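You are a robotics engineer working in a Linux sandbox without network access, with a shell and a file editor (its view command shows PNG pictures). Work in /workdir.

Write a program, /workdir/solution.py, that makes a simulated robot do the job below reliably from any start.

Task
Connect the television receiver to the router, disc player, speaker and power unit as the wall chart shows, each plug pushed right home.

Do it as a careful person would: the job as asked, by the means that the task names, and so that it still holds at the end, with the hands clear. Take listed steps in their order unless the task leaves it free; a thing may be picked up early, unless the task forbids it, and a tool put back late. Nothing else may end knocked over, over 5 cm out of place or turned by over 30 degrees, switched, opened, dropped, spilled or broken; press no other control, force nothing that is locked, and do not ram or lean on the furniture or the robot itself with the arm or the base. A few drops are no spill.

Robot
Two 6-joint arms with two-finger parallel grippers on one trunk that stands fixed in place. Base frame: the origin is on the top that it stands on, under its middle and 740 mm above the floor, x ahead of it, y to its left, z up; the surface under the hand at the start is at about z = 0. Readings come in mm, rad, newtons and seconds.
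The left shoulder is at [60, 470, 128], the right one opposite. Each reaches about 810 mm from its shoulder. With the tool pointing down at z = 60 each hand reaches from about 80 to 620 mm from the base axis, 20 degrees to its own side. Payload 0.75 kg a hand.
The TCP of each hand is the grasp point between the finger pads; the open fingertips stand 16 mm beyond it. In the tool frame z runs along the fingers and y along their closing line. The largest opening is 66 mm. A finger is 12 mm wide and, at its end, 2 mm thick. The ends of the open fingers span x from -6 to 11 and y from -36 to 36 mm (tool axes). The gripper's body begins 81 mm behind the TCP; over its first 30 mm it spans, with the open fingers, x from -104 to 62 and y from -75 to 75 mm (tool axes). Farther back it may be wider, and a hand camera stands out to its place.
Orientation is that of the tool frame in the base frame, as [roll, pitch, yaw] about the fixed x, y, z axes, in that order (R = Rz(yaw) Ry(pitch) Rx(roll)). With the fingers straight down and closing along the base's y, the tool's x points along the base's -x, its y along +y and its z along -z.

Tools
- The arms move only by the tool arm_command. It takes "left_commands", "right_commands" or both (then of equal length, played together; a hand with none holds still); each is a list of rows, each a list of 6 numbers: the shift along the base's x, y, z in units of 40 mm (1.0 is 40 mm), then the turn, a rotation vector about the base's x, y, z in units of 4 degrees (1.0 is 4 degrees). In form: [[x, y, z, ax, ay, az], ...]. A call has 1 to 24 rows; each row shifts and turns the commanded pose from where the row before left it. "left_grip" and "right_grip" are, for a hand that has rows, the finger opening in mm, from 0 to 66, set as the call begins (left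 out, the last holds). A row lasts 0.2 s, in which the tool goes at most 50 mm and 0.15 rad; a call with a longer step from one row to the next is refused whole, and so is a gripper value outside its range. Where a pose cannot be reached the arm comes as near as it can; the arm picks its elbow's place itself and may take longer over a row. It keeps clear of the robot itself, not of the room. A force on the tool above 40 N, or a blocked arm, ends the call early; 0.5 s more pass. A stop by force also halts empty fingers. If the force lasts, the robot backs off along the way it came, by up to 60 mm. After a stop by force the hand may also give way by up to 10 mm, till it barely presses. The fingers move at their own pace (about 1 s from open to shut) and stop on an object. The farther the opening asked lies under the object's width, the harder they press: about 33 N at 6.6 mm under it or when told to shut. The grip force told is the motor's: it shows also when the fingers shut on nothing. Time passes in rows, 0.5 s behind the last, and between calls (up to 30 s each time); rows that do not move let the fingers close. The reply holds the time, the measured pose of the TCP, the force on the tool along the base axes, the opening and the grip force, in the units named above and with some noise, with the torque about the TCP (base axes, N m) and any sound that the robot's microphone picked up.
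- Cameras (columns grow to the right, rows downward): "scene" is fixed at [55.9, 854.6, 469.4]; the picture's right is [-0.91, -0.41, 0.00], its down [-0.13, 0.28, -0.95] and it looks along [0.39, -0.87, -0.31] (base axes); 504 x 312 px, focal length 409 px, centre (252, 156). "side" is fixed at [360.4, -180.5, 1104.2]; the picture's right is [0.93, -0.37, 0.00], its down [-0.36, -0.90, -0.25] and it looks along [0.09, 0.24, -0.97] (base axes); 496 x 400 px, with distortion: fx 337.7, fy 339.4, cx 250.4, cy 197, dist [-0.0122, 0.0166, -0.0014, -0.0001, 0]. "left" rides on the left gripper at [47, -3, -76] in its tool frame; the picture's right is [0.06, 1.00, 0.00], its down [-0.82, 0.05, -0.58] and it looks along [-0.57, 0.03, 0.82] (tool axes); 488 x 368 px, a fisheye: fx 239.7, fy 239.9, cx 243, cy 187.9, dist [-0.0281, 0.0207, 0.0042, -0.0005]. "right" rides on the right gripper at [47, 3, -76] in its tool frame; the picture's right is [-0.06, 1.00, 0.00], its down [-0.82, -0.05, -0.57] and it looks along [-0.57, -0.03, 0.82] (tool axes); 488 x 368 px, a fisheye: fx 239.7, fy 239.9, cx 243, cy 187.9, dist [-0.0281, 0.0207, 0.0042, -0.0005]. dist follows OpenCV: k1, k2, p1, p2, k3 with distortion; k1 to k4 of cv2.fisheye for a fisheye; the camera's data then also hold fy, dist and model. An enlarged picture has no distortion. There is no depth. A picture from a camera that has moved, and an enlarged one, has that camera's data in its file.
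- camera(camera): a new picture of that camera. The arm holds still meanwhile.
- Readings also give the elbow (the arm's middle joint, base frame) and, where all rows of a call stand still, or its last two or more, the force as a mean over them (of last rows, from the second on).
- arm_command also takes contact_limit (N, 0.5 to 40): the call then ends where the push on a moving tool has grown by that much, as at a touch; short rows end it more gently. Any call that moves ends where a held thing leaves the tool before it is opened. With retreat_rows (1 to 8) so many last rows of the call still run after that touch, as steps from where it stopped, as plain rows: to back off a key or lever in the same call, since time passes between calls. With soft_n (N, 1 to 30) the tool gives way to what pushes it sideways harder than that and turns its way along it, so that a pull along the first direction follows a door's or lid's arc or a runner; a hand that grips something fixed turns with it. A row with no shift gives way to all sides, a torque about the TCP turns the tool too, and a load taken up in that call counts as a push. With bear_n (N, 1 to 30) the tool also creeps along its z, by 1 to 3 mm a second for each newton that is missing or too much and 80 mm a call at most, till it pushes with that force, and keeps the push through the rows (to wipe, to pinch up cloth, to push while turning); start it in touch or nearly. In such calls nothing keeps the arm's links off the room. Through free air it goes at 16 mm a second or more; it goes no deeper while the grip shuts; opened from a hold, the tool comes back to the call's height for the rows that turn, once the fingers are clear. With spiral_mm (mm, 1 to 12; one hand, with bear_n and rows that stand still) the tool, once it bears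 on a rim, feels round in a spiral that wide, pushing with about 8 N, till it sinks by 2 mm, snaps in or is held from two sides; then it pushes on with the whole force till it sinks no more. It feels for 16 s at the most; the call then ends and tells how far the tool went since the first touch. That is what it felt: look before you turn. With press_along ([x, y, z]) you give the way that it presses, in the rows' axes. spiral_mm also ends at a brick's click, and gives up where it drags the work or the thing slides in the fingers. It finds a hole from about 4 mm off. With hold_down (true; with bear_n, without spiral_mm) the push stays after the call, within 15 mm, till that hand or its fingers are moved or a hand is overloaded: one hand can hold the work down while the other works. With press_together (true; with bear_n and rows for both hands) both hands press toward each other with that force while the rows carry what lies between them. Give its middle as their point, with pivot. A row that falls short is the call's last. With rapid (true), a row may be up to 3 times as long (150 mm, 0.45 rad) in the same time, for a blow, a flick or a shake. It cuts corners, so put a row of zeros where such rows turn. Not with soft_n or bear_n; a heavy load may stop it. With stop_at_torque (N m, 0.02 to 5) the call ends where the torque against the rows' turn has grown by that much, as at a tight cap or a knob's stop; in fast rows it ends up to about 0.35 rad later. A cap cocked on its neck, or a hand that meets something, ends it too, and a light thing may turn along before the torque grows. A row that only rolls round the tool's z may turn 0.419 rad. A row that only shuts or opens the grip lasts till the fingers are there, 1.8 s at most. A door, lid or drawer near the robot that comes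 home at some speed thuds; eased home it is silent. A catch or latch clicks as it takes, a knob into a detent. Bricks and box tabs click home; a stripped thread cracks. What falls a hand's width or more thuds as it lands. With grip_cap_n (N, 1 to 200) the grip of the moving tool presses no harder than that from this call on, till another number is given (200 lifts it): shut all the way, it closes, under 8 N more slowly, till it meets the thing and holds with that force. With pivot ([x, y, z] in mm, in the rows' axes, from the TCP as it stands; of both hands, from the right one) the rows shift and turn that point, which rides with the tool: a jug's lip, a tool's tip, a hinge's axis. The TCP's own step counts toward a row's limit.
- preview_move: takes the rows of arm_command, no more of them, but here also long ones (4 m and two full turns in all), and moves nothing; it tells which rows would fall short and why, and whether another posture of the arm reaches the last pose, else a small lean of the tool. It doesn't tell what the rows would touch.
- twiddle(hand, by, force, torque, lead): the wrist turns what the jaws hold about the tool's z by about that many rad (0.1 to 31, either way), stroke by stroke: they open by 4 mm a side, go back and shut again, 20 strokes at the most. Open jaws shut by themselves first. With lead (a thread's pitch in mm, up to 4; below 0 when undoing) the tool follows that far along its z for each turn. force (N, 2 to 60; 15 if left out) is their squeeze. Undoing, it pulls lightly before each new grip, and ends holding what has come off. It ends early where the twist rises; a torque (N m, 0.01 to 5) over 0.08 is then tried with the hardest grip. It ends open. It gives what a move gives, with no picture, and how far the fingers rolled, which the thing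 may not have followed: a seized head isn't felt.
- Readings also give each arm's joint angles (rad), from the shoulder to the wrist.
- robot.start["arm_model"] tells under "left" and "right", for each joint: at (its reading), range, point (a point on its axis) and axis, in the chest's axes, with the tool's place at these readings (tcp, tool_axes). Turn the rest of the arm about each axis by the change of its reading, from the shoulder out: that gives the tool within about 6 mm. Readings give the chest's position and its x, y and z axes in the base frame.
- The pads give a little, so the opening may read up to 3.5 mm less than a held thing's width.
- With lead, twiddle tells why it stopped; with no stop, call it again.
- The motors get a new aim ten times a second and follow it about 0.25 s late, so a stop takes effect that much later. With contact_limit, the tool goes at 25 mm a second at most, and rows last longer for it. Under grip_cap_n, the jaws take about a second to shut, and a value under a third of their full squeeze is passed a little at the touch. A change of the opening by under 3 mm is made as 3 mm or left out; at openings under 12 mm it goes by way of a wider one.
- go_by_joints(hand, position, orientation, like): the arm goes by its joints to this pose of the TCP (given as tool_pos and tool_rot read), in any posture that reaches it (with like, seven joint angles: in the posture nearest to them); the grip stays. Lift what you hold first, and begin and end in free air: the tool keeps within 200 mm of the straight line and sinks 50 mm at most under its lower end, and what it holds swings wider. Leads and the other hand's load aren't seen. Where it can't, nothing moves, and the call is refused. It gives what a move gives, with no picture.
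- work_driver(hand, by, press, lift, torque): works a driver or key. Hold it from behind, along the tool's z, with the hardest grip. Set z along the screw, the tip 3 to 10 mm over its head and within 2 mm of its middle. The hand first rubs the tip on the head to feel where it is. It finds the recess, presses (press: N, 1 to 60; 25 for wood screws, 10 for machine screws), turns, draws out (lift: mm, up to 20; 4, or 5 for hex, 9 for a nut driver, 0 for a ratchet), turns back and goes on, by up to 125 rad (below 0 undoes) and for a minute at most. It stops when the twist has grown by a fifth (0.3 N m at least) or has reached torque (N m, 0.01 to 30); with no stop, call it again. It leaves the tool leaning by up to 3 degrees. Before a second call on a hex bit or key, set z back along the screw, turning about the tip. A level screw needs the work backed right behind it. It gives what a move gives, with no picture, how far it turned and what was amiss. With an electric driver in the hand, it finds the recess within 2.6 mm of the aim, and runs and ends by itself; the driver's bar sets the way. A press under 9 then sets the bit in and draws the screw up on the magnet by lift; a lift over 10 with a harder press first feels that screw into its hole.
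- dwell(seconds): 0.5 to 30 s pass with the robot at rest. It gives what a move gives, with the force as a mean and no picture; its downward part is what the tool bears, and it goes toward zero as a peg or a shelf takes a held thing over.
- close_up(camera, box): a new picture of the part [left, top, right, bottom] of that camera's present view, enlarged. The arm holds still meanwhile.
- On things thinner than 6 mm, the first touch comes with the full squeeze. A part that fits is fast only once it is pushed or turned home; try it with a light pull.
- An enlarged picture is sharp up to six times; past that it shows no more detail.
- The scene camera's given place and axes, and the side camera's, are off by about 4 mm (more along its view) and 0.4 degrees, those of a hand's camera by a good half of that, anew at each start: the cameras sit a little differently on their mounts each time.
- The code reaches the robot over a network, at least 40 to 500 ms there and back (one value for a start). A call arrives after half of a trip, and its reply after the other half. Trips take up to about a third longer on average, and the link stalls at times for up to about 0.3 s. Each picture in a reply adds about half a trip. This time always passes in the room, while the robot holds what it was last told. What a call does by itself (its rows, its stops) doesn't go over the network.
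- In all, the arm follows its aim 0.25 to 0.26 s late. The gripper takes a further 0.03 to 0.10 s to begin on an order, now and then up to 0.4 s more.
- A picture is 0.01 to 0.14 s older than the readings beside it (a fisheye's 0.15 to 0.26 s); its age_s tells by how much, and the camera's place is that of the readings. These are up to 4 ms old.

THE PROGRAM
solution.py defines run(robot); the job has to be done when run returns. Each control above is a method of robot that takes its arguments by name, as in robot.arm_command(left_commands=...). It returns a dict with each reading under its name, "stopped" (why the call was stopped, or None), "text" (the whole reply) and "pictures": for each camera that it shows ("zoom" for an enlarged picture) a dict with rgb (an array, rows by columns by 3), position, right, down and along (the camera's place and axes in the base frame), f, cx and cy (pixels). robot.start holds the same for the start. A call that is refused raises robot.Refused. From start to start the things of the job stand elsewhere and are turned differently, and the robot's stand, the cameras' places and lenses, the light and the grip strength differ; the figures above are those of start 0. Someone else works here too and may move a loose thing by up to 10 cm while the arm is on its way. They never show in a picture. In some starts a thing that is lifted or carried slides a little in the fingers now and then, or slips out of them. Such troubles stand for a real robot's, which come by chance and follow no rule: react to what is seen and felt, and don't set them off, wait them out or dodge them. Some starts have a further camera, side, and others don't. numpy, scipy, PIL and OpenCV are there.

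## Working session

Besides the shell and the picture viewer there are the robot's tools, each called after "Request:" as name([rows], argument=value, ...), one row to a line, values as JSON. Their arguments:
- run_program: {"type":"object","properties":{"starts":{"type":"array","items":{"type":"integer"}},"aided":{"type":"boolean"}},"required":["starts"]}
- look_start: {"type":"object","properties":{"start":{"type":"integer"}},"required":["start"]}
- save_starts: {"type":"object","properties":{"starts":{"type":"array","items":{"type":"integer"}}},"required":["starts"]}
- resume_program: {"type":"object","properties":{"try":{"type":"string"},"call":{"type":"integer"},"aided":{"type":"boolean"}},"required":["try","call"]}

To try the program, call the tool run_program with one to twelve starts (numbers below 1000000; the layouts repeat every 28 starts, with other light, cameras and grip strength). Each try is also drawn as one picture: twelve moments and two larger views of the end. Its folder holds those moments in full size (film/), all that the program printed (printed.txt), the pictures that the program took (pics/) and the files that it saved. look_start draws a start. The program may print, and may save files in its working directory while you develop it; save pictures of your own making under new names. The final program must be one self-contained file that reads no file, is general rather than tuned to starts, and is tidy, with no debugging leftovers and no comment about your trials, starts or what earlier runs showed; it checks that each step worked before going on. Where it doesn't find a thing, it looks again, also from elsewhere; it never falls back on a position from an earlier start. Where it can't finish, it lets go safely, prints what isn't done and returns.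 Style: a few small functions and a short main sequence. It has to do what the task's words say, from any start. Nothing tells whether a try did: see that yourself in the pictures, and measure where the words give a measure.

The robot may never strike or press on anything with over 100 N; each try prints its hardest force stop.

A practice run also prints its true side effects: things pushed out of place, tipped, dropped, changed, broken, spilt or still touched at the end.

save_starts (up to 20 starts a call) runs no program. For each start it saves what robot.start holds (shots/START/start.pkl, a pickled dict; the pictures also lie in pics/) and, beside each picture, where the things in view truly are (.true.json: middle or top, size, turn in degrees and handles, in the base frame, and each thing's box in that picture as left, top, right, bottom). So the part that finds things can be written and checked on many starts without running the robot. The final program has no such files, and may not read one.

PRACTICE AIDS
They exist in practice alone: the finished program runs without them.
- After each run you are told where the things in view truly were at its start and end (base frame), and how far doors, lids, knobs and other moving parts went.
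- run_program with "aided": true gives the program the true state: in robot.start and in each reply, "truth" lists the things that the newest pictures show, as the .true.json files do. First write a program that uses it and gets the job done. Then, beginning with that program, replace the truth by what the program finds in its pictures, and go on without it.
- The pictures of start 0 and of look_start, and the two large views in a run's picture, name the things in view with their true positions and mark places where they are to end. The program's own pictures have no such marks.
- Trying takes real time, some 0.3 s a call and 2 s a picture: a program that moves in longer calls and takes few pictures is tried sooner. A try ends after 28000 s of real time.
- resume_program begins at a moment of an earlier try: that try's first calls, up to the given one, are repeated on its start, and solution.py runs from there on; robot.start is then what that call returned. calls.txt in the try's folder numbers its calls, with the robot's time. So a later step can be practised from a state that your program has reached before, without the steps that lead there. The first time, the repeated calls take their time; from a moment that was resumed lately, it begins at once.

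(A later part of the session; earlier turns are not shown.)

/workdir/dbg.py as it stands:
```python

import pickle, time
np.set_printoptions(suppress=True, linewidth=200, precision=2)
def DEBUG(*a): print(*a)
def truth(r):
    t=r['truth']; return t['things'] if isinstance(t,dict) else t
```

```bash
cd /workdir; ls; cat build.sh; wc -l src/*.py; cat src/head.py src/a_geometry.py src/b_faces.py
```

```text
build.sh
calib_face.py
calib_face2.py
calib_face3.py
calib_plug.py
calib_plug2.py
calib_words.py
cam0.py
dbg.py
errs.py
ex_head.py
faceavg.pkl
facefits.pkl
facefits2.pkl
geo.py
held1.pkl
ident.py
ident2.py
ident3.pkl
ident3.py
ident3fit.pkl
iksurvey.py
kin0.py
lag.py
lib0.py
montage.py
pics
plugfits.pkl
rect0.py
runs
shots
showlog.py
solution.py
src
start0
survey3.pkl
t1.py
t2.py
t3.py
t4.py
tcommon.py
ts.py
tspot.py
v
words.txt
cat src/head.py src/[a-y]_*.py dbg.py > lib0.py; cat lib0.py $@ > solution.py; python -c "import solution"
   66 src/a_geometry.py
  110 src/b_faces.py
  113 src/c_fit.py
  125 src/d_plugs.py
   82 src/e_room.py
  139 src/f_arm.py
   10 src/head.py
  645 total
import base64
import itertools
import zlib

import cv2
import numpy as np
from numpy.linalg import inv, norm
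from scipy.spatial.transform import Rotation


# ---------------------------------------------------------------- geometry

def frame(rot=np.eye(3), pos=(0, 0, 0)):
    pose = np.eye(4)
    pose[:3, :3], pose[:3, 3] = rot, pos
    return pose


def shift(x=0.0, y=0.0, z=0.0):
    return frame(pos=(x, y, z))


def turn(axis, degrees):
    return frame(Rotation.from_euler(axis, degrees, degrees=True).as_matrix())


def twist(step):
    """Pose made of a shift (mm) and a rotation vector (rad)."""
    return frame(cv2.Rodrigues(np.array(step[3:6], float))[0], step[:3])


def apply(pose, points):
    return np.asarray(points, float) @ pose[:3, :3].T + pose[:3, 3]


def gap(start, end):
    """Shift and rotation vector, in the outer axes, that lead from one pose to another."""
    spin = Rotation.from_matrix(end[:3, :3] @ start[:3, :3].T).as_rotvec()
    return np.r_[end[:3, 3] - start[:3, 3], spin]


def heading(pose):
    return np.degrees(np.arctan2(pose[1, 0], pose[0, 0]))


class View:
    """A picture with its camera model; points are given in the camera's frame."""

    def __init__(self, picture):
        self.lens = picture
        self.rgb = cv2.GaussianBlur(picture["rgb"].astype(np.float32), (0, 0), 0.7)
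        self.grey = self.rgb.mean(2)
        coarse = self.rgb[::6, ::6].reshape(-1, 3) + 1
        tones = coarse / coarse.mean(1, keepdims=True)
        plain = (np.ptp(tones, axis=1) < 0.45) & (coarse.mean(1) >= np.median(coarse.mean(1)))
        self.white = np.median(tones[plain], 0) if plain.any() else np.ones(3)
        axes = np.stack([picture["right"], picture["down"], picture["along"]], 1)
        self.pose = frame(Rotation.from_matrix(axes).as_matrix(), picture["position"])

    def project(self, points):
        lens = self.lens
        x, y, z = np.moveaxis(points, -1, 0)
        if lens.get("model") == "fisheye":
            radius = np.hypot(x, y) + 1e-9
            angle = np.arctan2(radius, z)
            scale = angle * np.polyval([*lens["dist"][::-1], 1], angle ** 2) / radius
        else:
            scale = 1 / np.maximum(z, 1.0)
        return np.stack([lens["cx"] - 0.5 + lens["f"] * x * scale,
                         lens["cy"] - 0.5 + lens.get("fy", lens["f"]) * y * scale], -1)

    def sample(self, image, points):
        """The image's values where a 2-d array of points shows; NaN outside the picture."""
        pixels = np.clip(self.project(points), -9, 9999).astype(np.float32)
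        return cv2.remap(image, pixels, None, cv2.INTER_LINEAR, borderValue=(np.nan,) * 3)

# ---------------------------------------------------------------- the fronts of the devices

# A front's frame: origin at the middle of its lower edge, x into the device, y left, z up.
# Each device: width, height, grey levels (case, print, rim, vents), sockets (label, kind, y, z).
DEVICES = {
    "receiver": (280, 90, (0.27, 0.9, 0.88, 0.23), [
        ("NETWORK", "network", 112.5, 44), ("VIDEO OUT", "video", 67.5, 44),
        ("VIDEO IN", "video", 22.5, 44), ("AUDIO OUT", "audio", -22.5, 44),
        ("PHONES", "audio", -67.5, 44), ("POWER", "power", -112.5, 44)]),
    "disc player": (160, 85, (0.65, 0.28, 0.88, 0.25), [
        ("AUDIO OUT", "audio", 40, 44), ("VIDEO OUT", "video", -40, 44)]),
    "speaker": (88, 170, (0.32, 0.95, 0.95, 0.26), [("AUDIO IN", "audio", 0, 44)]),
    "router": (62, 160, (0.9, 0.3, 0.6, 0.27), [
        ("NETWORK", "network", 0, 44), ("LINE IN", "network", 0, 99)]),
    "power unit": (66, 90, (0.4, 0.85, 0.88, 0.25), [("POWER", "power", 0, 44)]),
}
SOCKET_SHAPES = {"network": ((21, 18), (13, 9)), "video": ((23, 14), (15.4, 5.8)),
                 "audio": (7, 2.3), "power": (7, 3.3)}       # rim and hole: size, or radius
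WORDS = ("NETWORK", "VIDEO", "AUDIO", "OUT", "IN", "PHONES", "POWER", "LINE")
LETTERING = """
eNrtWD2u4zYQJlfAMkVgpkyxsHKMLQLzKjnCK1UYphbpcyYGKXIN3iAE0qggxMw3pGjZpvTW2W02eSw+WCbnlzNDDoVojD5F
wHwDjiY0QAUCGbHQAsyIGU/QTXVmfmQAaEt7XHc8HoT48BQcAOIAju/X7D9swXFLeJ+mHbJ7BjC8h2k6kXc6uC5/y7k4QnQA
M2M2gH0lgzv7IMp/CrPCVgpRuYCfzJviCndmcLxzJfZDJg9WEyBiy0AmTlh8hOK6wM9CrYH/O8J/vK4fT7AoFlasuEgtmVs7
qOGmQwN4Qo8AMuYI+3sDTeMMILlqooXSv2/Hi25EZw5CVu0EuFT3JZro/iJB6g/SXn8iY7SIWHuB0UTyI4z+QWxI+9rjFwDy
RCSxuBQeFhbfJm8eYihBc41vyfMGoKYlzfqpECossbS4y34J+UtkJn4RxFnpGwrZRCQpEasW7A+7RcYwwdB9GABnIRkCbUkX
hEGFMc54MobCvYcjdEqwdK7O8DtabSoU+99Jrh6/BrwjxV/KTr48OsaXhFVQXMMENsYk2hHrephKVrLlEXB1Ce3fcA9rry0U
7Cs76pCZmuorFtlxVnDWvhPfzhiQsvCp5pTgyoOMXaK6xHhEmZwQ/0SQ3IBcX4A/eYKX8OJclW3OqFCYMvssiEWy8FaMTxxS
DA7gM3Di3DC4wrAFdQlTUAgs6ecruCzNss47mbeTtfGzM088Zt6ofQ4pjlhdQ0pySNm9kNqsB8VXrdPflTrGEXuXKSZQInGM
s353mTKV1LjLlHW6rDKFbfPmwbaSKdOiy9tYjQ4pw2eKgYcsfJUIJEK0i7Q35Np+VJ7uGcoJVaFzamzAdQkoiFaPdJqZke47
KTNl9jn4TU59DzW21KNdVAgwBTIFBhVwI7BjvbVW6LbguoQpSCtwWfjNFVjawwF0x+IVQJ5vwaieYfU2/lcDSeIQmL4Bu/Fw
EJtk3G5wkknmYf1yw1T1Ep3vkoaPvLgsF3U5Vep/pdXbeGpYuNOW68cVnBhQDAaqsq/AGZ3XuR/Ldcik0pqWHnZ6Ra67l8tA
DaZ4EsyeMW0VxtKHqlUDmNALkCEWh/cZhfss6GyZRFcgUCO5ginDMntGDb2AzIzUQppy/cCxMxdBkm8u5tn94JPH1gafG7f8
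IsDJxA0Me7vLGSaW5cY3+O35ZUcNL4aevDHo7hZkA7qNdQeCF3iNtLzV4DsyazzgKUKjPaWYIiA1IrnzEiH3Aj+f4HuG/gYm
Bv2JdkH/6sVF/0lkiuw4KXLREVeP77tr7/rEQOFBnQy34DMEUk8GyoXXQBcQME0gKjLwCw0Dni2Ebt1sjSjBen2tMPlWT2al
v8nKGU84UWgvEYl0Be8CgQzkFBk6VNQr8H95loEpJgT6jJe3NFqXOa8DOC59zk3g8B7yGx2XeplDnH4SsKb5py/Xvhz9HMIm
lCcqS7Mq9ykT1o55lUyiAn9mh3EPxg8SYKrzQ1JlakP+Ty6XclaDv2Ru992irmsfhq2dLhB6+LSXXwjHsikQGLYCzm2rgaS4
RtMeQIrGDms0Lj1diaNBvHBnOKMyRJq2Ea3MRLpoVDUaP/13Drhw4QeN6R5uOuuPuzB8JrSHKf3qGvg/+dveE6FBh9uizUXd
LU+2qtb8chC4pYSoeHsQ9PWIUGtH3Gm1P3poZVtaAc7KDbgVfCF0BB/XO/MNjX8ACvnj4g==
"""   # the words as printed on the devices: 40 x 10 mm each, one bit for each quarter millimetre


def word_picture(word):
    bits = np.unpackbits(np.frombuffer(zlib.decompress(base64.b64decode(LETTERING)), np.uint8))
    return bits.reshape(len(WORDS), 160, 40)[WORDS.index(word)].T.astype(np.float32)


class Front:
    """What the front of a device looks like: a drawing, and points on the drawing's edges."""
    SCALE = 8       # pixels of the drawing to the millimetre

    def __init__(self, name):
        self.width, self.height, greys, self.sockets = DEVICES[name]
        self.drawing = self._draw(*greys)
        self.points, self.normals, self.contrast = self._edges()

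    def _draw(self, case, ink, rim, vent):
        scale = self.SCALE
        image = np.full((self.height * scale, self.width * scale), case, np.float32)

        def paint(y, z, shape, grey):
            ys = self.width / 2 - (np.arange(image.shape[1]) + 0.5) / scale - y
            zs = self.height - (np.arange(image.shape[0]) + 0.5) / scale - z
            if np.isscalar(shape):
                image[np.hypot(ys[None], zs[:, None]) < shape] = grey
            else:
                image[np.ix_(abs(zs) < shape[1] / 2, abs(ys) < shape[0] / 2)] = grey

        for y in np.arange(self.width / 2 - 10, 10 - self.width / 2, -5):
            paint(y, 15.5, (2, 15), vent)
        for label, kind, y, z in self.sockets:
            paint(y, z, SOCKET_SHAPES[kind][0], rim)
            paint(y, z, SOCKET_SHAPES[kind][1], 0.25)
            words = label.split()
            for word, rise in zip(words, (22,) if len(words) == 1 else (28, 16)):
                letters = cv2.resize(word_picture(word), (40 * scale, 10 * scale))
                top = round((self.height - z - rise - 5) * scale)
                left = round((self.width / 2 - y - 20) * scale)
                image[top:top + 10 * scale, left:left + 40 * scale] += (ink - case) * letters
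        return image

    def _edges(self):
        smooth = cv2.GaussianBlur(self.drawing, (0, 0), 1.5)
        down, right = np.gradient(smooth)
        slope = np.hypot(down, right)
        ridge = cv2.Canny((right * 3e4).astype(np.int16), (down * 3e4).astype(np.int16),
                          150, 200, L2gradient=True)
        rows, cols = np.nonzero(ridge)
        cells = np.stack([rows, cols], 1) // round(1.25 * self.SCALE)
        rows, cols = (a[np.unique(cells, axis=0, return_index=True)[1]] for a in (rows, cols))
        way = np.stack([right[rows, cols], down[rows, cols]], 1) / slope[rows, cols, None]
        spots = np.stack([cols, rows], 1)[:, None] + way[:, None] * np.arange(-3, 4)[:, None]
        profile = cv2.remap(smooth, spots.astype(np.float32), None, cv2.INTER_LINEAR)
        offset, contrast = steepest(profile)
        u, v = (np.stack([cols, rows], 1) + way * offset[:, None] + 0.5).T / self.SCALE
        good = np.isfinite(u)
        points = np.stack([0 * u, self.width / 2 - u, self.height - v], 1)
        normals = np.stack([0 * u, -way[:, 0], -way[:, 1]], 1)
        return points[good], normals[good], 4 * contrast[good]


def steepest(profiles):
    """Where each row rises most, counted from its middle, and by how much; NaN if at an end."""
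    rise = np.nan_to_num(profiles[:, 2:] - profiles[:, :-2]) / 2
    peak = rise.argmax(1)
    inner = np.clip(peak, 1, rise.shape[1] - 2)
    a, b, c = (rise[np.arange(len(rise)), inner + k] for k in (-1, 0, 1))
    offset = inner + 0.5 * (a - c) / np.minimum(a - 2 * b + c, -1e-9) - (rise.shape[1] - 1) / 2
    good = (peak == inner) & np.isfinite(profiles).all(1) & (b > 0)
    return np.where(good, offset, np.nan), b
```

```bash
cd /workdir; cat src/c_fit.py src/d_plugs.py
```

```text
# ---------------------------------------------------------------- fitting a model to pictures

BLEED = 0.12        # how far (mm) blur may move all of a picture's edges to their dark side


def edge_equations(view, image, pose, points, normals, tangents, reach):
    """Finds the model's edges in the image, which grows brighter along their normals.

    Gives their offsets (mm), how a twist of the model would change these, the offsets'
    precision and the edges' contrast.
    """
    spots = apply(pose, points)
    ways = normals @ pose[:3, :3].T
    pixels_per_mm = norm(view.project(spots + 0.1 * ways) - view.project(spots), axis=1) * 10
    pitch = np.maximum(0.6 / pixels_per_mm, reach / 12)
    line = spots[:, None] + ways[:, None] * (pitch[:, None] * np.arange(-13, 14))[..., None]
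    side = (tangents @ pose[:3, :3].T * (1.2 / pixels_per_mm)[:, None])[:, None]
    profiles = sum(view.sample(image, line + k * side) for k in (-1, 0, 1)) / 3
    within = abs(np.arange(-13, 14)) * pitch[:, None] <= reach + 2 * pitch[:, None]
    ends = np.clip(np.arange(27), within.argmax(1)[:, None], 26 - within.argmax(1)[:, None])
    steps, contrast = steepest(np.take_along_axis(profiles, ends, 1))
    offsets = steps * pitch
    offsets[abs(offsets) > reach] = np.nan
    across = np.cross(points - inv(pose)[:3, 3], tangents)
    across /= np.sum(across * normals, 1, keepdims=True)
    slopes = np.c_[across, np.cross(points, across)]
    return offsets, slopes, np.hypot(0.3 / pixels_per_mm, 0.04), contrast / pitch / pixels_per_mm


def fit(measure, guess, spread, reaches, start=None):
    """Moves a pose till its edges meet those measured, held to the guess by its covariance.

    Gives the pose and the information (inverse covariance) that the edges carry.
    """
    pose = guess if start is None else start
    for reach in reaches:
        offsets, slopes, sigma, trust = measure(pose, reach)
        seen = np.isfinite(offsets) & (trust > 0)
        offsets, slopes, sigma, trust = offsets[seen], slopes[seen], sigma[seen], trust[seen]
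        strayed = gap(np.eye(4), inv(guess) @ pose)
        step, bleed, blur = np.zeros(6), 0, reach - reaches[-1]
        for width in np.geomspace(reach, reach / 4, 5):
            miss = (offsets - bleed - slopes @ step) / np.maximum(width, 2 * sigma)
            weights = trust / (sigma ** 2 + blur ** 2) / (1 + miss ** 2) ** 2
            common = weights / (weights.sum() + BLEED ** -2)
            weighted = slopes.T * weights - np.outer(weights @ slopes, common)
            information = weighted @ slopes
            step = np.linalg.solve(information + inv(spread),
                                   weighted @ offsets - inv(spread) @ strayed)
            bleed = common @ (offsets - slopes @ step)
        pose = pose @ twist(step)
    return pose, information


def flatten(view, image, pose, left, right, top, bottom, scale):
    """The picture as it would look printed on the plane x = 0 of a pose."""
    ys = left - (np.arange(round((left - right) * scale)) + 0.5) / scale
    zs = top - (np.arange(round((top - bottom) * scale)) + 0.5) / scale
    ys, zs = np.meshgrid(ys, zs)
    return view.sample(image, apply(pose, np.stack([0 * ys, ys, zs], -1)))


def edge_field(image, floor):
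    """The direction of the image's edges, at full length where they are clear."""
    slope = np.nan_to_num(np.stack(np.gradient(cv2.GaussianBlur(image, (5, 5), 1.0)), -1))
    return (slope / np.hypot(norm(slope, axis=-1, keepdims=True), floor)).astype(np.float32)


def search_front(view, front, guess, spread):
    """Slides the front's drawing over the picture at all likely distances and turns, ever finer.

    Gives the best agreement (0 to 1) and the front's pose there.
    """
    doubt = 2.5 * np.sqrt(np.diag(spread))
    limits, reach, found = doubt[[0, 3, 5]], doubt[1:3] + 4, [(0, guess)]
    for scale in (0.5, 1, 2):
        model = edge_field(cv2.resize(front.drawing, None, None, *[scale / front.SCALE] * 2,
                                      cv2.INTER_AREA), 0.04)
        grey = cv2.GaussianBlur(view.grey, (0, 0), 0.4 * view.lens["f"] / norm(guess[:3, 3]) / scale)
        side, rise = np.ceil(reach / 2) * 2

        def match(pose):
            flat = flatten(view, grey, pose, front.width / 2 + side, -front.width / 2 - side,
                           front.height + rise, -rise, scale)
            _, best, _, (u, v) = cv2.minMaxLoc(
                cv2.matchTemplate(edge_field(flat, 1.5), model, cv2.TM_CCORR))
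            return best / norm(model, axis=-1).sum(), pose @ shift(0, side - u / scale, rise - v / scale)

        steps = np.array([4 * norm(guess[:3, 3]), 5, 12]) / max(front.width, front.height) / scale
        grids = [step * np.arange(-n, n + 1) for step, n in zip(steps, np.round(limits / steps))]
        found = sorted((match(pose @ twist([x, 0, 0, roll, 0, yaw])) for _, pose in found
                        for x, roll, yaw in itertools.product(*grids)),
                       key=lambda result: -result[0])[:3 if scale < 1 else 1]
        limits, reach = np.minimum(limits, 0.6 * steps), np.minimum(reach, 4 / scale + 4)
    return found[0]


def fit_front(views, front, guess, spread, start=None, reaches=(2, 2, 1.5, 1, 1, 0.7)):
    """The front's pose in the camera's frame, its information, and how many edges agree."""
    tangents = np.cross([1, 0, 0], front.normals)

    def measure(pose, reach):
        parts = []
        for view in views:
            offsets, slopes, sigma, contrast = edge_equations(
                view, view.grey, pose, front.points, front.normals, tangents, reach)
            parts.append((offsets, slopes, sigma, 0.1 * np.clip(contrast / 3 - 0.25, 0, 1)))
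        return [np.concatenate(column) for column in zip(*parts)]

    pose, information = fit(measure, guess, spread, reaches, start)
    offsets, _, sigma, trust = measure(pose, 1.0)
    return pose, information, 10 * trust[abs(offsets) < 2 * sigma].sum()

# ---------------------------------------------------------------- plugs

# A plug's frame: origin in the middle of its body's front, x along the metal tip, z up.
# Each lead: colour, body width and height, whether the body is round, length of the tip.
LEADS = {
    "network": ((1.0, 0.83, 0.16), 14, 13, False, 13),
    "video": ((0.3, 0.52, 1.0), 20, 12, False, 9),
    "audio": ((0.45, 1.0, 0.5), 12, 12, True, 14),
    "power": ((1.0, 0.22, 0.2), 13, 13, True, 10),
}
BODY, SLEEVE = 30, 10       # lengths of a plug's body and of the cone behind it


class Lead:
    """What the plugs of a lead look like."""

    def __init__(self, name, corner=1.8, sleeve=(3.8, 2.8)):
        self.name = name
        colour, self.width, self.height, self.round, self.tip = LEADS[name]
        self.colour = np.array(colour)
        self.parts = [self._body(corner), np.vstack([self._ring(-BODY, sleeve[0]),
                                                     self._ring(-BODY - SLEEVE, sleeve[1])])]

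    @staticmethod
    def _ring(x, radius):
        angles = np.linspace(0, 2 * np.pi, 32, endpoint=False)
        return np.stack([x + 0 * angles, radius * np.cos(angles), radius * np.sin(angles)], 1)

    def _body(self, corner):
        arc = np.linspace(0, np.pi / 2, 5)
        if self.round:
            rear = [self._ring(corner * (1 - np.sin(a)) - BODY,
                               self.width / 2 - corner * (1 - np.cos(a))) for a in arc]
            return np.vstack([self._ring(0, self.width / 2), *rear])
        ball = np.array([(np.sin(a), np.cos(a) * np.cos(b), np.cos(a) * np.sin(b))
                         for a in arc for b in arc])
        octant = np.array([BODY, self.width, self.height]) / 2 + corner * (ball - 1)
        return np.vstack([octant * signs - [BODY / 2, 0, 0]
                          for signs in itertools.product((-1, 1), repeat=3)])

    def tint(self, view):
        """How much of the lead's colour, and none of the table's, each pixel holds."""
        white = view.white
        hue = self.colour * white
        hue = hue - white * (hue @ white) / (white @ white)
        return view.rgb @ (hue / norm(hue)).astype(np.float32)

    def mask(self, view):
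        """Which pixels have the lead's colour."""
        rgb = view.rgb / view.white.astype(np.float32)
        chroma = rgb - rgb.mean(2, keepdims=True)
        hue = self.colour - self.colour.mean()
        along = chroma @ hue / norm(hue)
        vivid = along / (rgb.mean(2) + 5) > 0.42 * norm(hue) / self.colour.mean()
        return (vivid & (along > 0.92 * norm(chroma, axis=2))).astype(np.float32)

    def _stencil(self, yaw):
        """Weights for a map of the table: for where a plug shows, against where it doesn't."""
        across, along = np.meshgrid(np.arange(-40, 41), np.arange(-40, 41))
        x, y, _ = apply(turn("z", -yaw), np.stack([along, across, 0 * along], -1)).transpose(2, 0, 1)
        x, y, half = x - BODY / 2, abs(y), self.width / 2
        body = (abs(x + BODY / 2) < BODY / 2 - 1) & (y < half - 1)
        cable = (abs(x + BODY + 11) < 10) & (y < 2)
        flanks = (abs(x + BODY / 2) < BODY / 2 + 12) & (abs(y - half - 7) < 2)
        ahead = (abs(x - 9) < 4) & (y < half)
        neck = (abs(x + BODY + 14) < 7) & (abs(y - 8) < 2)
        return sum(weight * zone / zone.sum() for zone, weight in (
            (body, 0.8), (cable, 0.2), (flanks, -0.8), (ahead, -0.4), (neck, -0.4))).astype(np.float32)

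    def spot(self, view, camera, area):
        """Rough poses of things like this lead's plugs in an area (x, y from and to) of the table."""
        xs, ys = np.meshgrid(np.arange(*area[:2]), np.arange(*area[2:]), indexing="ij")
        table = np.stack([xs, ys, 0 * xs + self.height / 2], -1)
        flat = np.nan_to_num(view.sample(self.mask(view), apply(inv(camera), table)))
        yaws = np.arange(-180, 180, 10)
        scores = np.array([cv2.filter2D(flat, -1, self._stencil(yaw)) for yaw in yaws])
        best, poses = scores.max(0), []
        while best.max() > 0.45 and len(poses) < 4:
            cell = np.unravel_index(best.argmax(), best.shape)
            yaw = yaws[scores[:, cell[0], cell[1]].argmax()]
            poses.append(shift(*table[cell]) @ turn("z", yaw) @ shift(BODY / 2))
            DEBUG("spot", self.name, round(float(best.max()), 2), table[cell], yaw)
            best[norm(table - table[cell], axis=2) < 22] = 0
        return poses

    def outline(self, pose):
        """Points on the outline that the camera sees, with inward normals and tangents."""
        eye = inv(pose)[:3, 3]
        found = []
        for part in self.parts:
            seen = apply(pose, part)
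            flat = seen[:, :2] / seen[:, 2:]
            hull = cv2.convexHull(flat.astype(np.float32), returnPoints=False).ravel()
            hull = np.r_[hull, hull[0]]
            along = np.r_[0, np.cumsum(norm(np.diff(flat[hull], axis=0), axis=1))]
            marks = np.arange(0, along[-1], 0.6 / pose[2, 3])
            side = np.searchsorted(along, marks, "right") - 1
            points = np.stack([np.interp(marks, along, part[hull, k]) for k in range(3)], 1)
            normals = np.cross(part[hull[side + 1]] - eye, part[hull[side]] - eye)
            normals *= np.sign(np.sum(normals * (part.mean(0) - points), 1))[:, None]
            tangents = np.cross(normals, points - eye)
            found.append((points, normals / norm(normals, axis=1)[:, None],
                          tangents / norm(tangents, axis=1)[:, None]))
        return [np.concatenate(column) for column in zip(*found)]

    def fit(self, view, guess, spread, reaches=(4, 3, 2, 1.5, 1, 0.7, 0.5)):
        """The plug's pose in the camera's frame, and the share of its outline that agrees."""
        tint = self.tint(view)
        level = max(np.percentile(tint, 99), 8)
        unshaded = np.clip(tint, 0.15 * level, 0.45 * level)

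        def measure(pose, reach):
            points, normals, tangents = self.outline(pose)
            offsets, slopes, sigma, _ = edge_equations(
                view, unshaded if reach > 1 else tint, pose, points, normals, tangents, reach)
            steps = np.nan_to_num(offsets)[:, None] + 8 * sigma[:, None] * [-1, 1]
            outside, inside = np.nan_to_num(view.sample(
                tint, apply(pose, points[:, None] + normals[:, None] * steps[..., None]))).T
            clean = np.clip(2.5 * (inside - outside) / (abs(inside) + 3) - 1, 0, 1)
            return offsets, slopes, sigma, 0.2 * clean * (inside > 4)

        pose, information = fit(measure, guess, spread, reaches)
        offsets, _, sigma, trust = measure(pose, 0.8)
        return pose, np.mean((abs(offsets) < 0.2 + 2 * sigma) & (trust > 0.05))
```

```bash
cd /workdir; cat src/e_room.py src/f_arm.py
```

```text
# ---------------------------------------------------------------- where things stand

ROW = {"receiver": 0, "disc player": 233, "speaker": -197, "router": 360, "power unit": -290}
ARM_DOUBT = np.r_[np.radians([1.5, 1, 1, 3, 3, 3]), [0.001] * 6, [1.5] * 3, [0.003] * 3]
FIT_FLOOR = np.diag([0.3, 0.15, 0.15, 0.0015, 0.002, 0.002]) ** 2


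class Room:
    """One Gaussian estimate of the devices' places and of the errors in the arms' readings.

    For each arm: its joints' offsets, their play, and the error of its camera's mount.
    For each device: x, y and yaw of its front.
    """

    def __init__(self):
        self.fronts = {name: Front(name) for name in ROW}
        self.slot = {"left": np.arange(18), "right": np.arange(18, 36)}
        self.slot.update({name: 36 + 3 * k + np.arange(3) for k, name in enumerate(ROW)})
        self.mean = np.r_[np.zeros(36), np.ravel([(480, y - 40, 0) for y in ROW.values()])]
        self.cov = np.diag(np.r_[ARM_DOUBT, ARM_DOUBT, [15, 15, 0.06] * len(ROW)] ** 2)
        self.cov[36:, 36:] += np.kron(np.ones((len(ROW),) * 2), np.diag([30, 60, 0]) ** 2)

    def offsets(self, side, state=None):
        errors = (self.mean if state is None else state)[self.slot[side]]
        return errors[:6] + errors[6:12]

    def front(self, name, state=None):
        x, y, yaw = (self.mean if state is None else state)[self.slot[name]]
        return twist([x, y, 0, 0, 0, yaw])

    def camera(self, arm, view, state=None):
        """The true pose of the camera that has just taken this view."""
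        mount = twist((self.mean if state is None else state)[self.slot[arm.side][12:]])
        tool = arm.forward(arm.joints + self.offsets(arm.side, state))[0]
        return tool @ inv(arm.forward(arm.joints)[0]) @ view.pose @ mount

    def loosen(self, name, doubts):
        self.cov[self.slot[name], self.slot[name]] += np.square(doubts)

    def forget_play(self, side, travelled):
        play, kept = self.slot[side][6:12], np.exp(-travelled / 150)
        self.mean[play] *= kept
        self.cov[play] *= kept
        self.cov[:, play] *= kept
        self.cov[play, play] += (1 - kept ** 2) * ARM_DOUBT[6:12] ** 2

    def _sight(self, arm, view, name, state):
        """The front's pose in the camera's frame, and how it twists with the state."""
        def seen(x):
            return inv(self.camera(arm, view, x)) @ self.front(name, x)

        pose, slopes = seen(state), np.zeros((6, len(state)))
        for k in np.r_[self.slot[arm.side], self.slot[name]]:
            nudged = state + 1e-4 * (np.arange(len(state)) == k)
            slopes[:, k] = gap(np.eye(4), inv(pose) @ seen(nudged)) / 1e-4
        return pose, slopes

    def _update(self, arm, view, name, measured, information):
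        noise = inv(information + 1e-6 * np.eye(6)) + FIT_FLOOR
        state = self.mean
        for _ in range(3):
            pose, slopes = self._sight(arm, view, name, state)
            miss = gap(np.eye(4), inv(pose) @ measured) + slopes @ (state - self.mean)
            weight = inv(slopes @ self.cov @ slopes.T + noise)
            state = self.mean + self.cov @ slopes.T @ weight @ miss
        surprise = miss @ weight @ miss
        if surprise < 60:
            self.cov = self.cov - self.cov @ slopes.T @ weight @ slopes @ self.cov
            self.mean, self.cov = state, (self.cov + self.cov.T) / 2
        return surprise

    def observe(self, arm, view, name, search=False):
        """Refines the estimate by what the view shows of a front; tells whether it was seen."""
        front = self.fronts[name]
        guess, slopes = self._sight(arm, view, name, self.mean)
        spread = slopes @ self.cov @ slopes.T + FIT_FLOOR
        score, start = search_front(view, front, guess, spread) if search else (1, guess)
        pose, information, support = fit_front([view], front, guess, 4 * spread, start)
        surprise = self._update(arm, view, name, pose, information) if score > 0.3 and support > 60 else -1
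        DEBUG(f"obs {arm.side} {name} score {score:.2f} support {support:.0f} surprise {surprise:.1f}", gap(np.eye(4), inv(guess) @ pose) * [1, 1, 1, 57, 57, 57])
        return 0 <= surprise < 60

# ---------------------------------------------------------------- an arm

JOINTS = [0, 1, 3, 4, 5, 6]
TRAIL = np.array([3, 13, 6.5, 6, 5, 6]) / 1000     # how far friction keeps a joint off its aim
STIFFNESS = np.array([68, 245, 275, 85, 110, 15]) * 1000      # of the joints (N mm / rad)
LEVER = np.array([1, 1, 1, 200, 200, 200])         # weighs turns against shifts
DOWN = frame(np.diag([-1.0, 1.0, -1.0]))           # fingers down, camera on the robot's side


def tool_pose(x, y, z, yaw=0, lean=0):
    return shift(x, y, z) @ turn("z", yaw) @ turn("y", -lean) @ DOWN


class Arm:
    """Moves a hand to true poses, making up for its joints' offsets and friction."""

    def __init__(self, robot, side, room):
        self.robot, self.side, self.room = robot, side, room
        start, model = robot.start, robot.start["arm_model"][side]
        self.home, self.limits, self.pivots, axes = (
            np.array(model[key])[JOINTS] for key in ("at", "range", "point", "axis"))
        self.axes = axes / norm(axes, axis=1)[:, None]
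        self.chest, self.tool = (
            frame(Rotation.from_matrix(np.transpose(axes)).as_matrix(), place) for axes, place in (
                (start["chest axes"], start["chest position"]), (model["tool_axes"], model["tcp"])))
        self._read(start)
        self.aim, self.sag = self.joints, np.zeros(6)

    def forward(self, joints):
        """The tool's pose at these joint angles, and how it moves with each of them."""
        pose, axes, pivots = self.chest, [], []
        for axis, pivot, angle in zip(self.axes, self.pivots, joints - self.home):
            axes.append(pose[:3, :3] @ axis)
            pivots.append(apply(pose, pivot))
            rot = cv2.Rodrigues(axis * angle)[0]
            pose = pose @ frame(rot, pivot - rot @ pivot)
        pose = pose @ self.tool
        return pose, np.vstack([np.cross(axes, pose[:3, 3] - np.array(pivots)).T, np.transpose(axes)])

    def solve(self, pose, joints, rounds=4):
        for _ in range(rounds):
            now, slopes = self.forward(joints)
            slopes = slopes * LEVER[:, None]
            joints = joints + np.linalg.solve(slopes.T @ slopes + 30 * np.eye(6),
                                              slopes.T @ (gap(now, pose) * LEVER))
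        return joints

    def _read(self, reply):
        self.reply = reply
        self.opening, self.force = reply[self.side + "_opening"], np.array(reply[self.side + "_ft_force"])
        read = frame(Rotation.from_euler("xyz", reply[self.side + "_tool_rot"]).as_matrix(),
                     reply[self.side + "_tool_pos"])
        self.joints = self.solve(read, np.array(reply[self.side + "_joint angles"])[JOINTS], 2)

    @property
    def true_joints(self):
        return self.joints + self.room.offsets(self.side)

    @property
    def pose(self):
        return self.forward(self.true_joints)[0]

    def line(self, target, joints, step=25):
        """True joint angles along the straight way to a pose; None if the arm can't follow it."""
        start = self.forward(joints)[0]
        way = gap(start, target)
        count = int(norm(way * [1, 1, 1, 300, 300, 300]) / step) + 1
        path = []
        for part in np.arange(1, count + 1) / count:
            pose = shift(*start[:3, 3]) @ twist(way * part) @ frame(start[:3, :3])
            joints = self.solve(pose, joints)
            if norm(gap(self.forward(joints)[0], pose) * LEVER) > 2:
                return None
            path.append(joints)
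        return path

    def play(self, aims, grip=None, **options):
        """Sends joint aims as rows of the tool's pose; gives the reason of a stop, if any."""
        if grip is not None:
            options[self.side + "_grip"] = grip
        poses = [self.forward(aim)[0] for aim in [self.aim, *aims]]
        rows = []
        for step in map(gap, poses, poses[1:]):
            parts = int(max(norm(step[:3]) / 45, norm(step[3:]) / 0.13)) + 1
            rows += [list(step / parts / np.repeat([40, np.radians(4)], 3))] * parts
        before = self.pose
        for first in range(0, len(rows), 24):
            self._read(self.robot.arm_command(**{self.side + "_commands": rows[first:first + 24]},
                                              **options))
            if self.reply["stopped"]:
                break
        self.aim = aims[-1]
        if self.reply["stopped"]:
            self.aim, self.sag = self.joints, np.zeros(6)
        self.room.forget_play(self.side, norm(gap(before, self.pose) * LEVER))
        return self.reply["stopped"]

    def follow(self, path, grip=None, free=True, **options):
        """Goes through true joint angles, each aim as far ahead as its joint will trail."""
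        aims, last, earlier = [], self.true_joints, self.joints
        lead = self.aim - self.joints - self.sag
        for joints in path:
            lead = np.where(abs(joints - last) > 0.0007, TRAIL * np.sign(joints - last), lead)
            aims.append(joints - self.room.offsets(self.side) + self.sag + lead)
            last = joints
        stopped = self.play(aims + aims[-1:], grip, **options)
        if free and not stopped:
            lag = self.aim - self.joints
            moved = (abs(self.joints - earlier) > 0.0007) & (abs(lead) == TRAIL)
            self.sag = np.where(moved, lag - lead, np.clip(self.sag, lag - 0.8 * TRAIL, lag + 0.8 * TRAIL))
        return stopped

    def move(self, target, step=25, **options):
        return self.follow(self.line(target, self.true_joints, step), **options)

    def creep(self, target, way, run_up=0, force=0, free=True):
        """Comes slowly to a pose along a direction, ready to push that way with a force."""
        joints = self.solve(target, self.true_joints)
        slopes = self.forward(joints)[1]
        rate = self.solve(shift(*way) @ target, joints) - joints
        sense = np.where(rate < 0, -1, 1)
        lead = sense * TRAIL + force * (way @ slopes[:3]) / STIFFNESS
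        aim = joints - self.room.offsets(self.side) + self.sag + lead
        start = self.aim
        aims = []
        if run_up:
            start = aim - run_up * rate - sense * (2 * TRAIL + 0.004)
            aims = [start, start]
        aims += [start + part * (aim - start) for part in (0.4, 0.7, 0.9, 1, 1)]
        stopped = self.play(aims)
        if free and not stopped:
            self.sag = self.aim - self.joints - lead
        return stopped

    def view(self, box=None):
        if box is None:
            return View(self.robot.camera(camera=self.side)["pictures"][self.side])
        return View(self.robot.close_up(camera=self.side, box=[int(v) for v in box])["pictures"]["zoom"])
```

```bash
cd /workdir; cat dbg.py tcommon.py t4.py showlog.py
```

```text
import pickle, time
np.set_printoptions(suppress=True, linewidth=200, precision=2)
def DEBUG(*a): print(*a)
def truth(r):
    t=r['truth']; return t['things'] if isinstance(t,dict) else t
LOG=[]
def DEBUG(*a):
    if VERB: print(*a)
VERB=False
def box_round(arm, point, size):
    """The part of the hand camera's picture round a point in the camera's frame."""
    u,v=View(arm.robot.start['pictures'][arm.side]).project(np.array(point,float))
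    u,v=np.clip(u,size/2,488-size/2),np.clip(v,size/2,368-size/2)
    return [u-size/2,v-size/2,u+size/2,v+size/2]
def cam_now(arm):
    st=arm.robot.start
    M=inv(arm.forward(arm.home)[0])@View(st['pictures'][arm.side]).pose
    return arm.pose@M@twist(arm.room.mean[arm.room.slot[arm.side][12:]])
def calibrate(robot):
    room=Room(); arms={s:Arm(robot,s,room) for s in('left','right')}
    for s,sg in(('left',1),('right',-1)): arms[s].move(tool_pose(270,sg*330,250))
    for s,sg in(('left',1),('right',-1)):
        a=arms[s]
        def look(p,names):
            a.move(p); v=a.view([113,0,373,260])
            for n in names:
                if not room.observe(a,v,n,True): print('NOT SEEN',s,n)
        look(tool_pose(290,sg*20-30,200,0,42),['receiver'])
        F=room.front('receiver')
        near=['disc player','router'] if sg>0 else ['speaker','power unit']
        look(shift(*apply(room.front(near[0]),[-170,sg*50,170]))@tool_pose(0,0,0,0,38),near)
        look(shift(*apply(F,[-130,sg*150,140]))@tool_pose(0,0,0,-sg*25,25),['receiver'])
        look(shift(*apply(room.front(near[0]),[-120,-sg*10,130]))@tool_pose(0,0,0,sg*22,30),near)
        a.move(tool_pose(270,sg*330,250))
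    return room,arms
def true_plugs(r,lead):
    return [shift(*t['centre'][:2],lead.height/2)@turn('z',t['yaw']+90)@shift(20-lead.tip/2) for t in truth(r) if t['name']==lead.name+' plug']
def show(g): return np.round(g*[1,1,1,57.3,57.3,57.3],1)
def settle(a,target,tol=1.0,tries=5):
    for k in range(tries):
        a.move(target,step=10); e=gap(a.pose,target); DEBUG('  settle',show(e),(a.sag*1000).round())
        if norm(e[:3])<tol: break
    return e
def pick(a,lead,plug,lean):
    def grasp_at(plug):
        L=np.radians(lean)
        return shift(*plug[:2,3],0)@turn('z',heading(plug))@tool_pose(-25,0,16*np.cos(L)+6*np.sin(L),0,lean)
    g=grasp_at(plug)
    a.move(shift(z=110)@g,grip=lead.width+16)
    hover=shift(z=35)@g@shift(0,0,-12)
    a.move(hover,step=15)
    v=a.view(box_round(a,apply(inv(cam_now(a))@plug,[-15,0,0]),140)); C=a.room.camera(a,v)
    T,sh=lead.fit(v,inv(C)@plug,np.diag([4,4,1,.03,.03,.07])**2,(4,3,3,2,1.5,1,.7,.5)); LOG.append(('hover',lead.name,v.lens,T,inv(C)@plug))
    print(' hover fit',round(sh,2),show(gap(plug,C@T)))
    plug=C@T; g=grasp_at(plug)
    settle(a,shift(z=12)@g,2,2)
    a.move(shift(z=1.2)@g,step=4,free=False); print(' down',show(gap(g,a.pose)),a.force)
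    held=inv(a.pose)@plug; held[1,3]=0
    a.play([a.aim],grip=0); a.play([a.aim]*2)
    print(' gripped',a.opening,show(gap(g,a.pose)))
    a.move(shift(z=50)@a.pose,step=12)
    return look_held(a,lead,held,np.diag([1.5,1.5,1,.02,.02,.02])**2)
def look_held(a,lead,held,spread):
    v=a.view([173,70,313,210]); M=inv(a.pose)@a.room.camera(a,v)
    T,sh=lead.fit(v,inv(M)@held,spread,(3,2,1.5,1,.7,.5,.5)); LOG.append(('held',lead.name,v.lens,T,inv(M)@held))
    print(' held fit',round(sh,2),show(gap(np.eye(4),inv(held)@M@T)),'in tool',(M@T)[:3,3].round(1))
    return M@T
def socket_pose(room,dev,label):
    y,z=[(y,z) for l,k,y,z in DEVICES[dev][3] if l==label][0]
    return room.front(dev)@shift(0,y,z)
def tplug(r,lead,near):
    ts=[t for t in truth(r) if t['name']==lead.name+' plug']
    if not ts: return None
    t=min(ts,key=lambda t:norm(np.array(t['centre'])-near[:3,3])); return t['centre'],t['yaw']+90,t['tilt']
def run(robot):
    try: run2(robot)
    finally: pickle.dump(LOG,open('log.pkl','wb'))
def run2(robot):
    global VERB
    room,arms=calibrate(robot)
    for name,side,dev,label in [('network','left','router','NETWORK'),('video','left','receiver','VIDEO IN'),('audio','right','speaker','AUDIO IN'),('power','right','power unit','POWER')]:
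        a=arms[side]; lead=Lead(name); sg=1 if side=='left' else -1
        S=socket_pose(room,dev,label); print('==',name)
        a.move(tool_pose(300,S[1,3]*.6,250),grip=66); P=true_plugs(robot.camera(camera=side),lead)
        plug=min(P,key=lambda p:abs(p[1,3]-S[1,3]))
        held=pick(a,lead,plug,40)
        at=lambda x,y=0,z=0: socket_pose(room,dev,label)@shift(x-lead.tip,y,z)@inv(held)
        err=lambda: gap(np.eye(4),inv(socket_pose(room,dev,label))@a.pose@held@shift(lead.tip))
        a.move(at(-45,0,40),step=20); v=a.view([133,0,353,220]); room.observe(a,v,dev); LOG.append(('front',name,v.lens))
        a.move(at(-22),step=10); way=room.front(dev)[:3,0]
        a.creep(at(-12),way,5); print('  creep',show(err()))
        held=look_held(a,lead,held,np.diag([.5,.5,.5,.01,.02,.01])**2)
        v=a.view([133,40,353,260]); room.observe(a,v,dev); LOG.append(('front',name,v.lens))
        for k in range(3): a.creep(at(-3),way,5); print('  creep',show(err()))
        r=robot.close_up(camera=side,box=[173,70,313,210]); LOG.append(('pre',name,r['pictures']['zoom'])); print(' truth',tplug(r,lead,S))
        F=0; d=err()[0]
        for k in range(40):
            st=a.creep(at(d+2.5),way,0,F,False); e=err(); heard=[l for l in a.reply['text'].split('\n') if l.startswith('heard')]
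            print('  push',F,show(e),a.force,heard,st or '')
            if heard or st: break
            if e[0]-d<1.2: F+=3
            elif e[0]-d>3.5: F=max(F-2,0)
            d=e[0]
            if F>27 or (d<1.5 and F>9): break
        r=robot.close_up(camera=side,box=[173,70,313,210]); LOG.append(('post',name,r['pictures']['zoom'])); print(' truth',tplug(r,lead,S))
        a.play([a.joints+a.sag]*2)
        a.play([a.aim]*2,grip=lead.width+12)
        a.move(shift(-15,0,50)@a.pose,step=10)
        r=robot.close_up(camera=side,box=[143,0,343,200]); LOG.append(('after',name,r['pictures']['zoom'])); print(' truth',tplug(r,lead,S))
        a.move(tool_pose(300,S[1,3]*.6,250)); a.move(tool_pose(270,sg*330,250))
import sys,glob
from calib_plug import *
L=pickle.load(open(glob.glob(f'runs/{sys.argv[1]}_*/log.pkl')[0],'rb'))
ims=[]
for l in L:
    if l[0] in sys.argv[2:]:
        v=View(l[2])
        im=draw(v,Lead(l[1]),l[3]) if len(l)>3 else (255*(l[2]['rgb'][::-1,::-1,::-1]/255.)**.7).astype(np.uint8)
        ims.append(np.ascontiguousarray(im[:360,70:420]))
cv2.imwrite('v/a.png',mont(ims,4))
```

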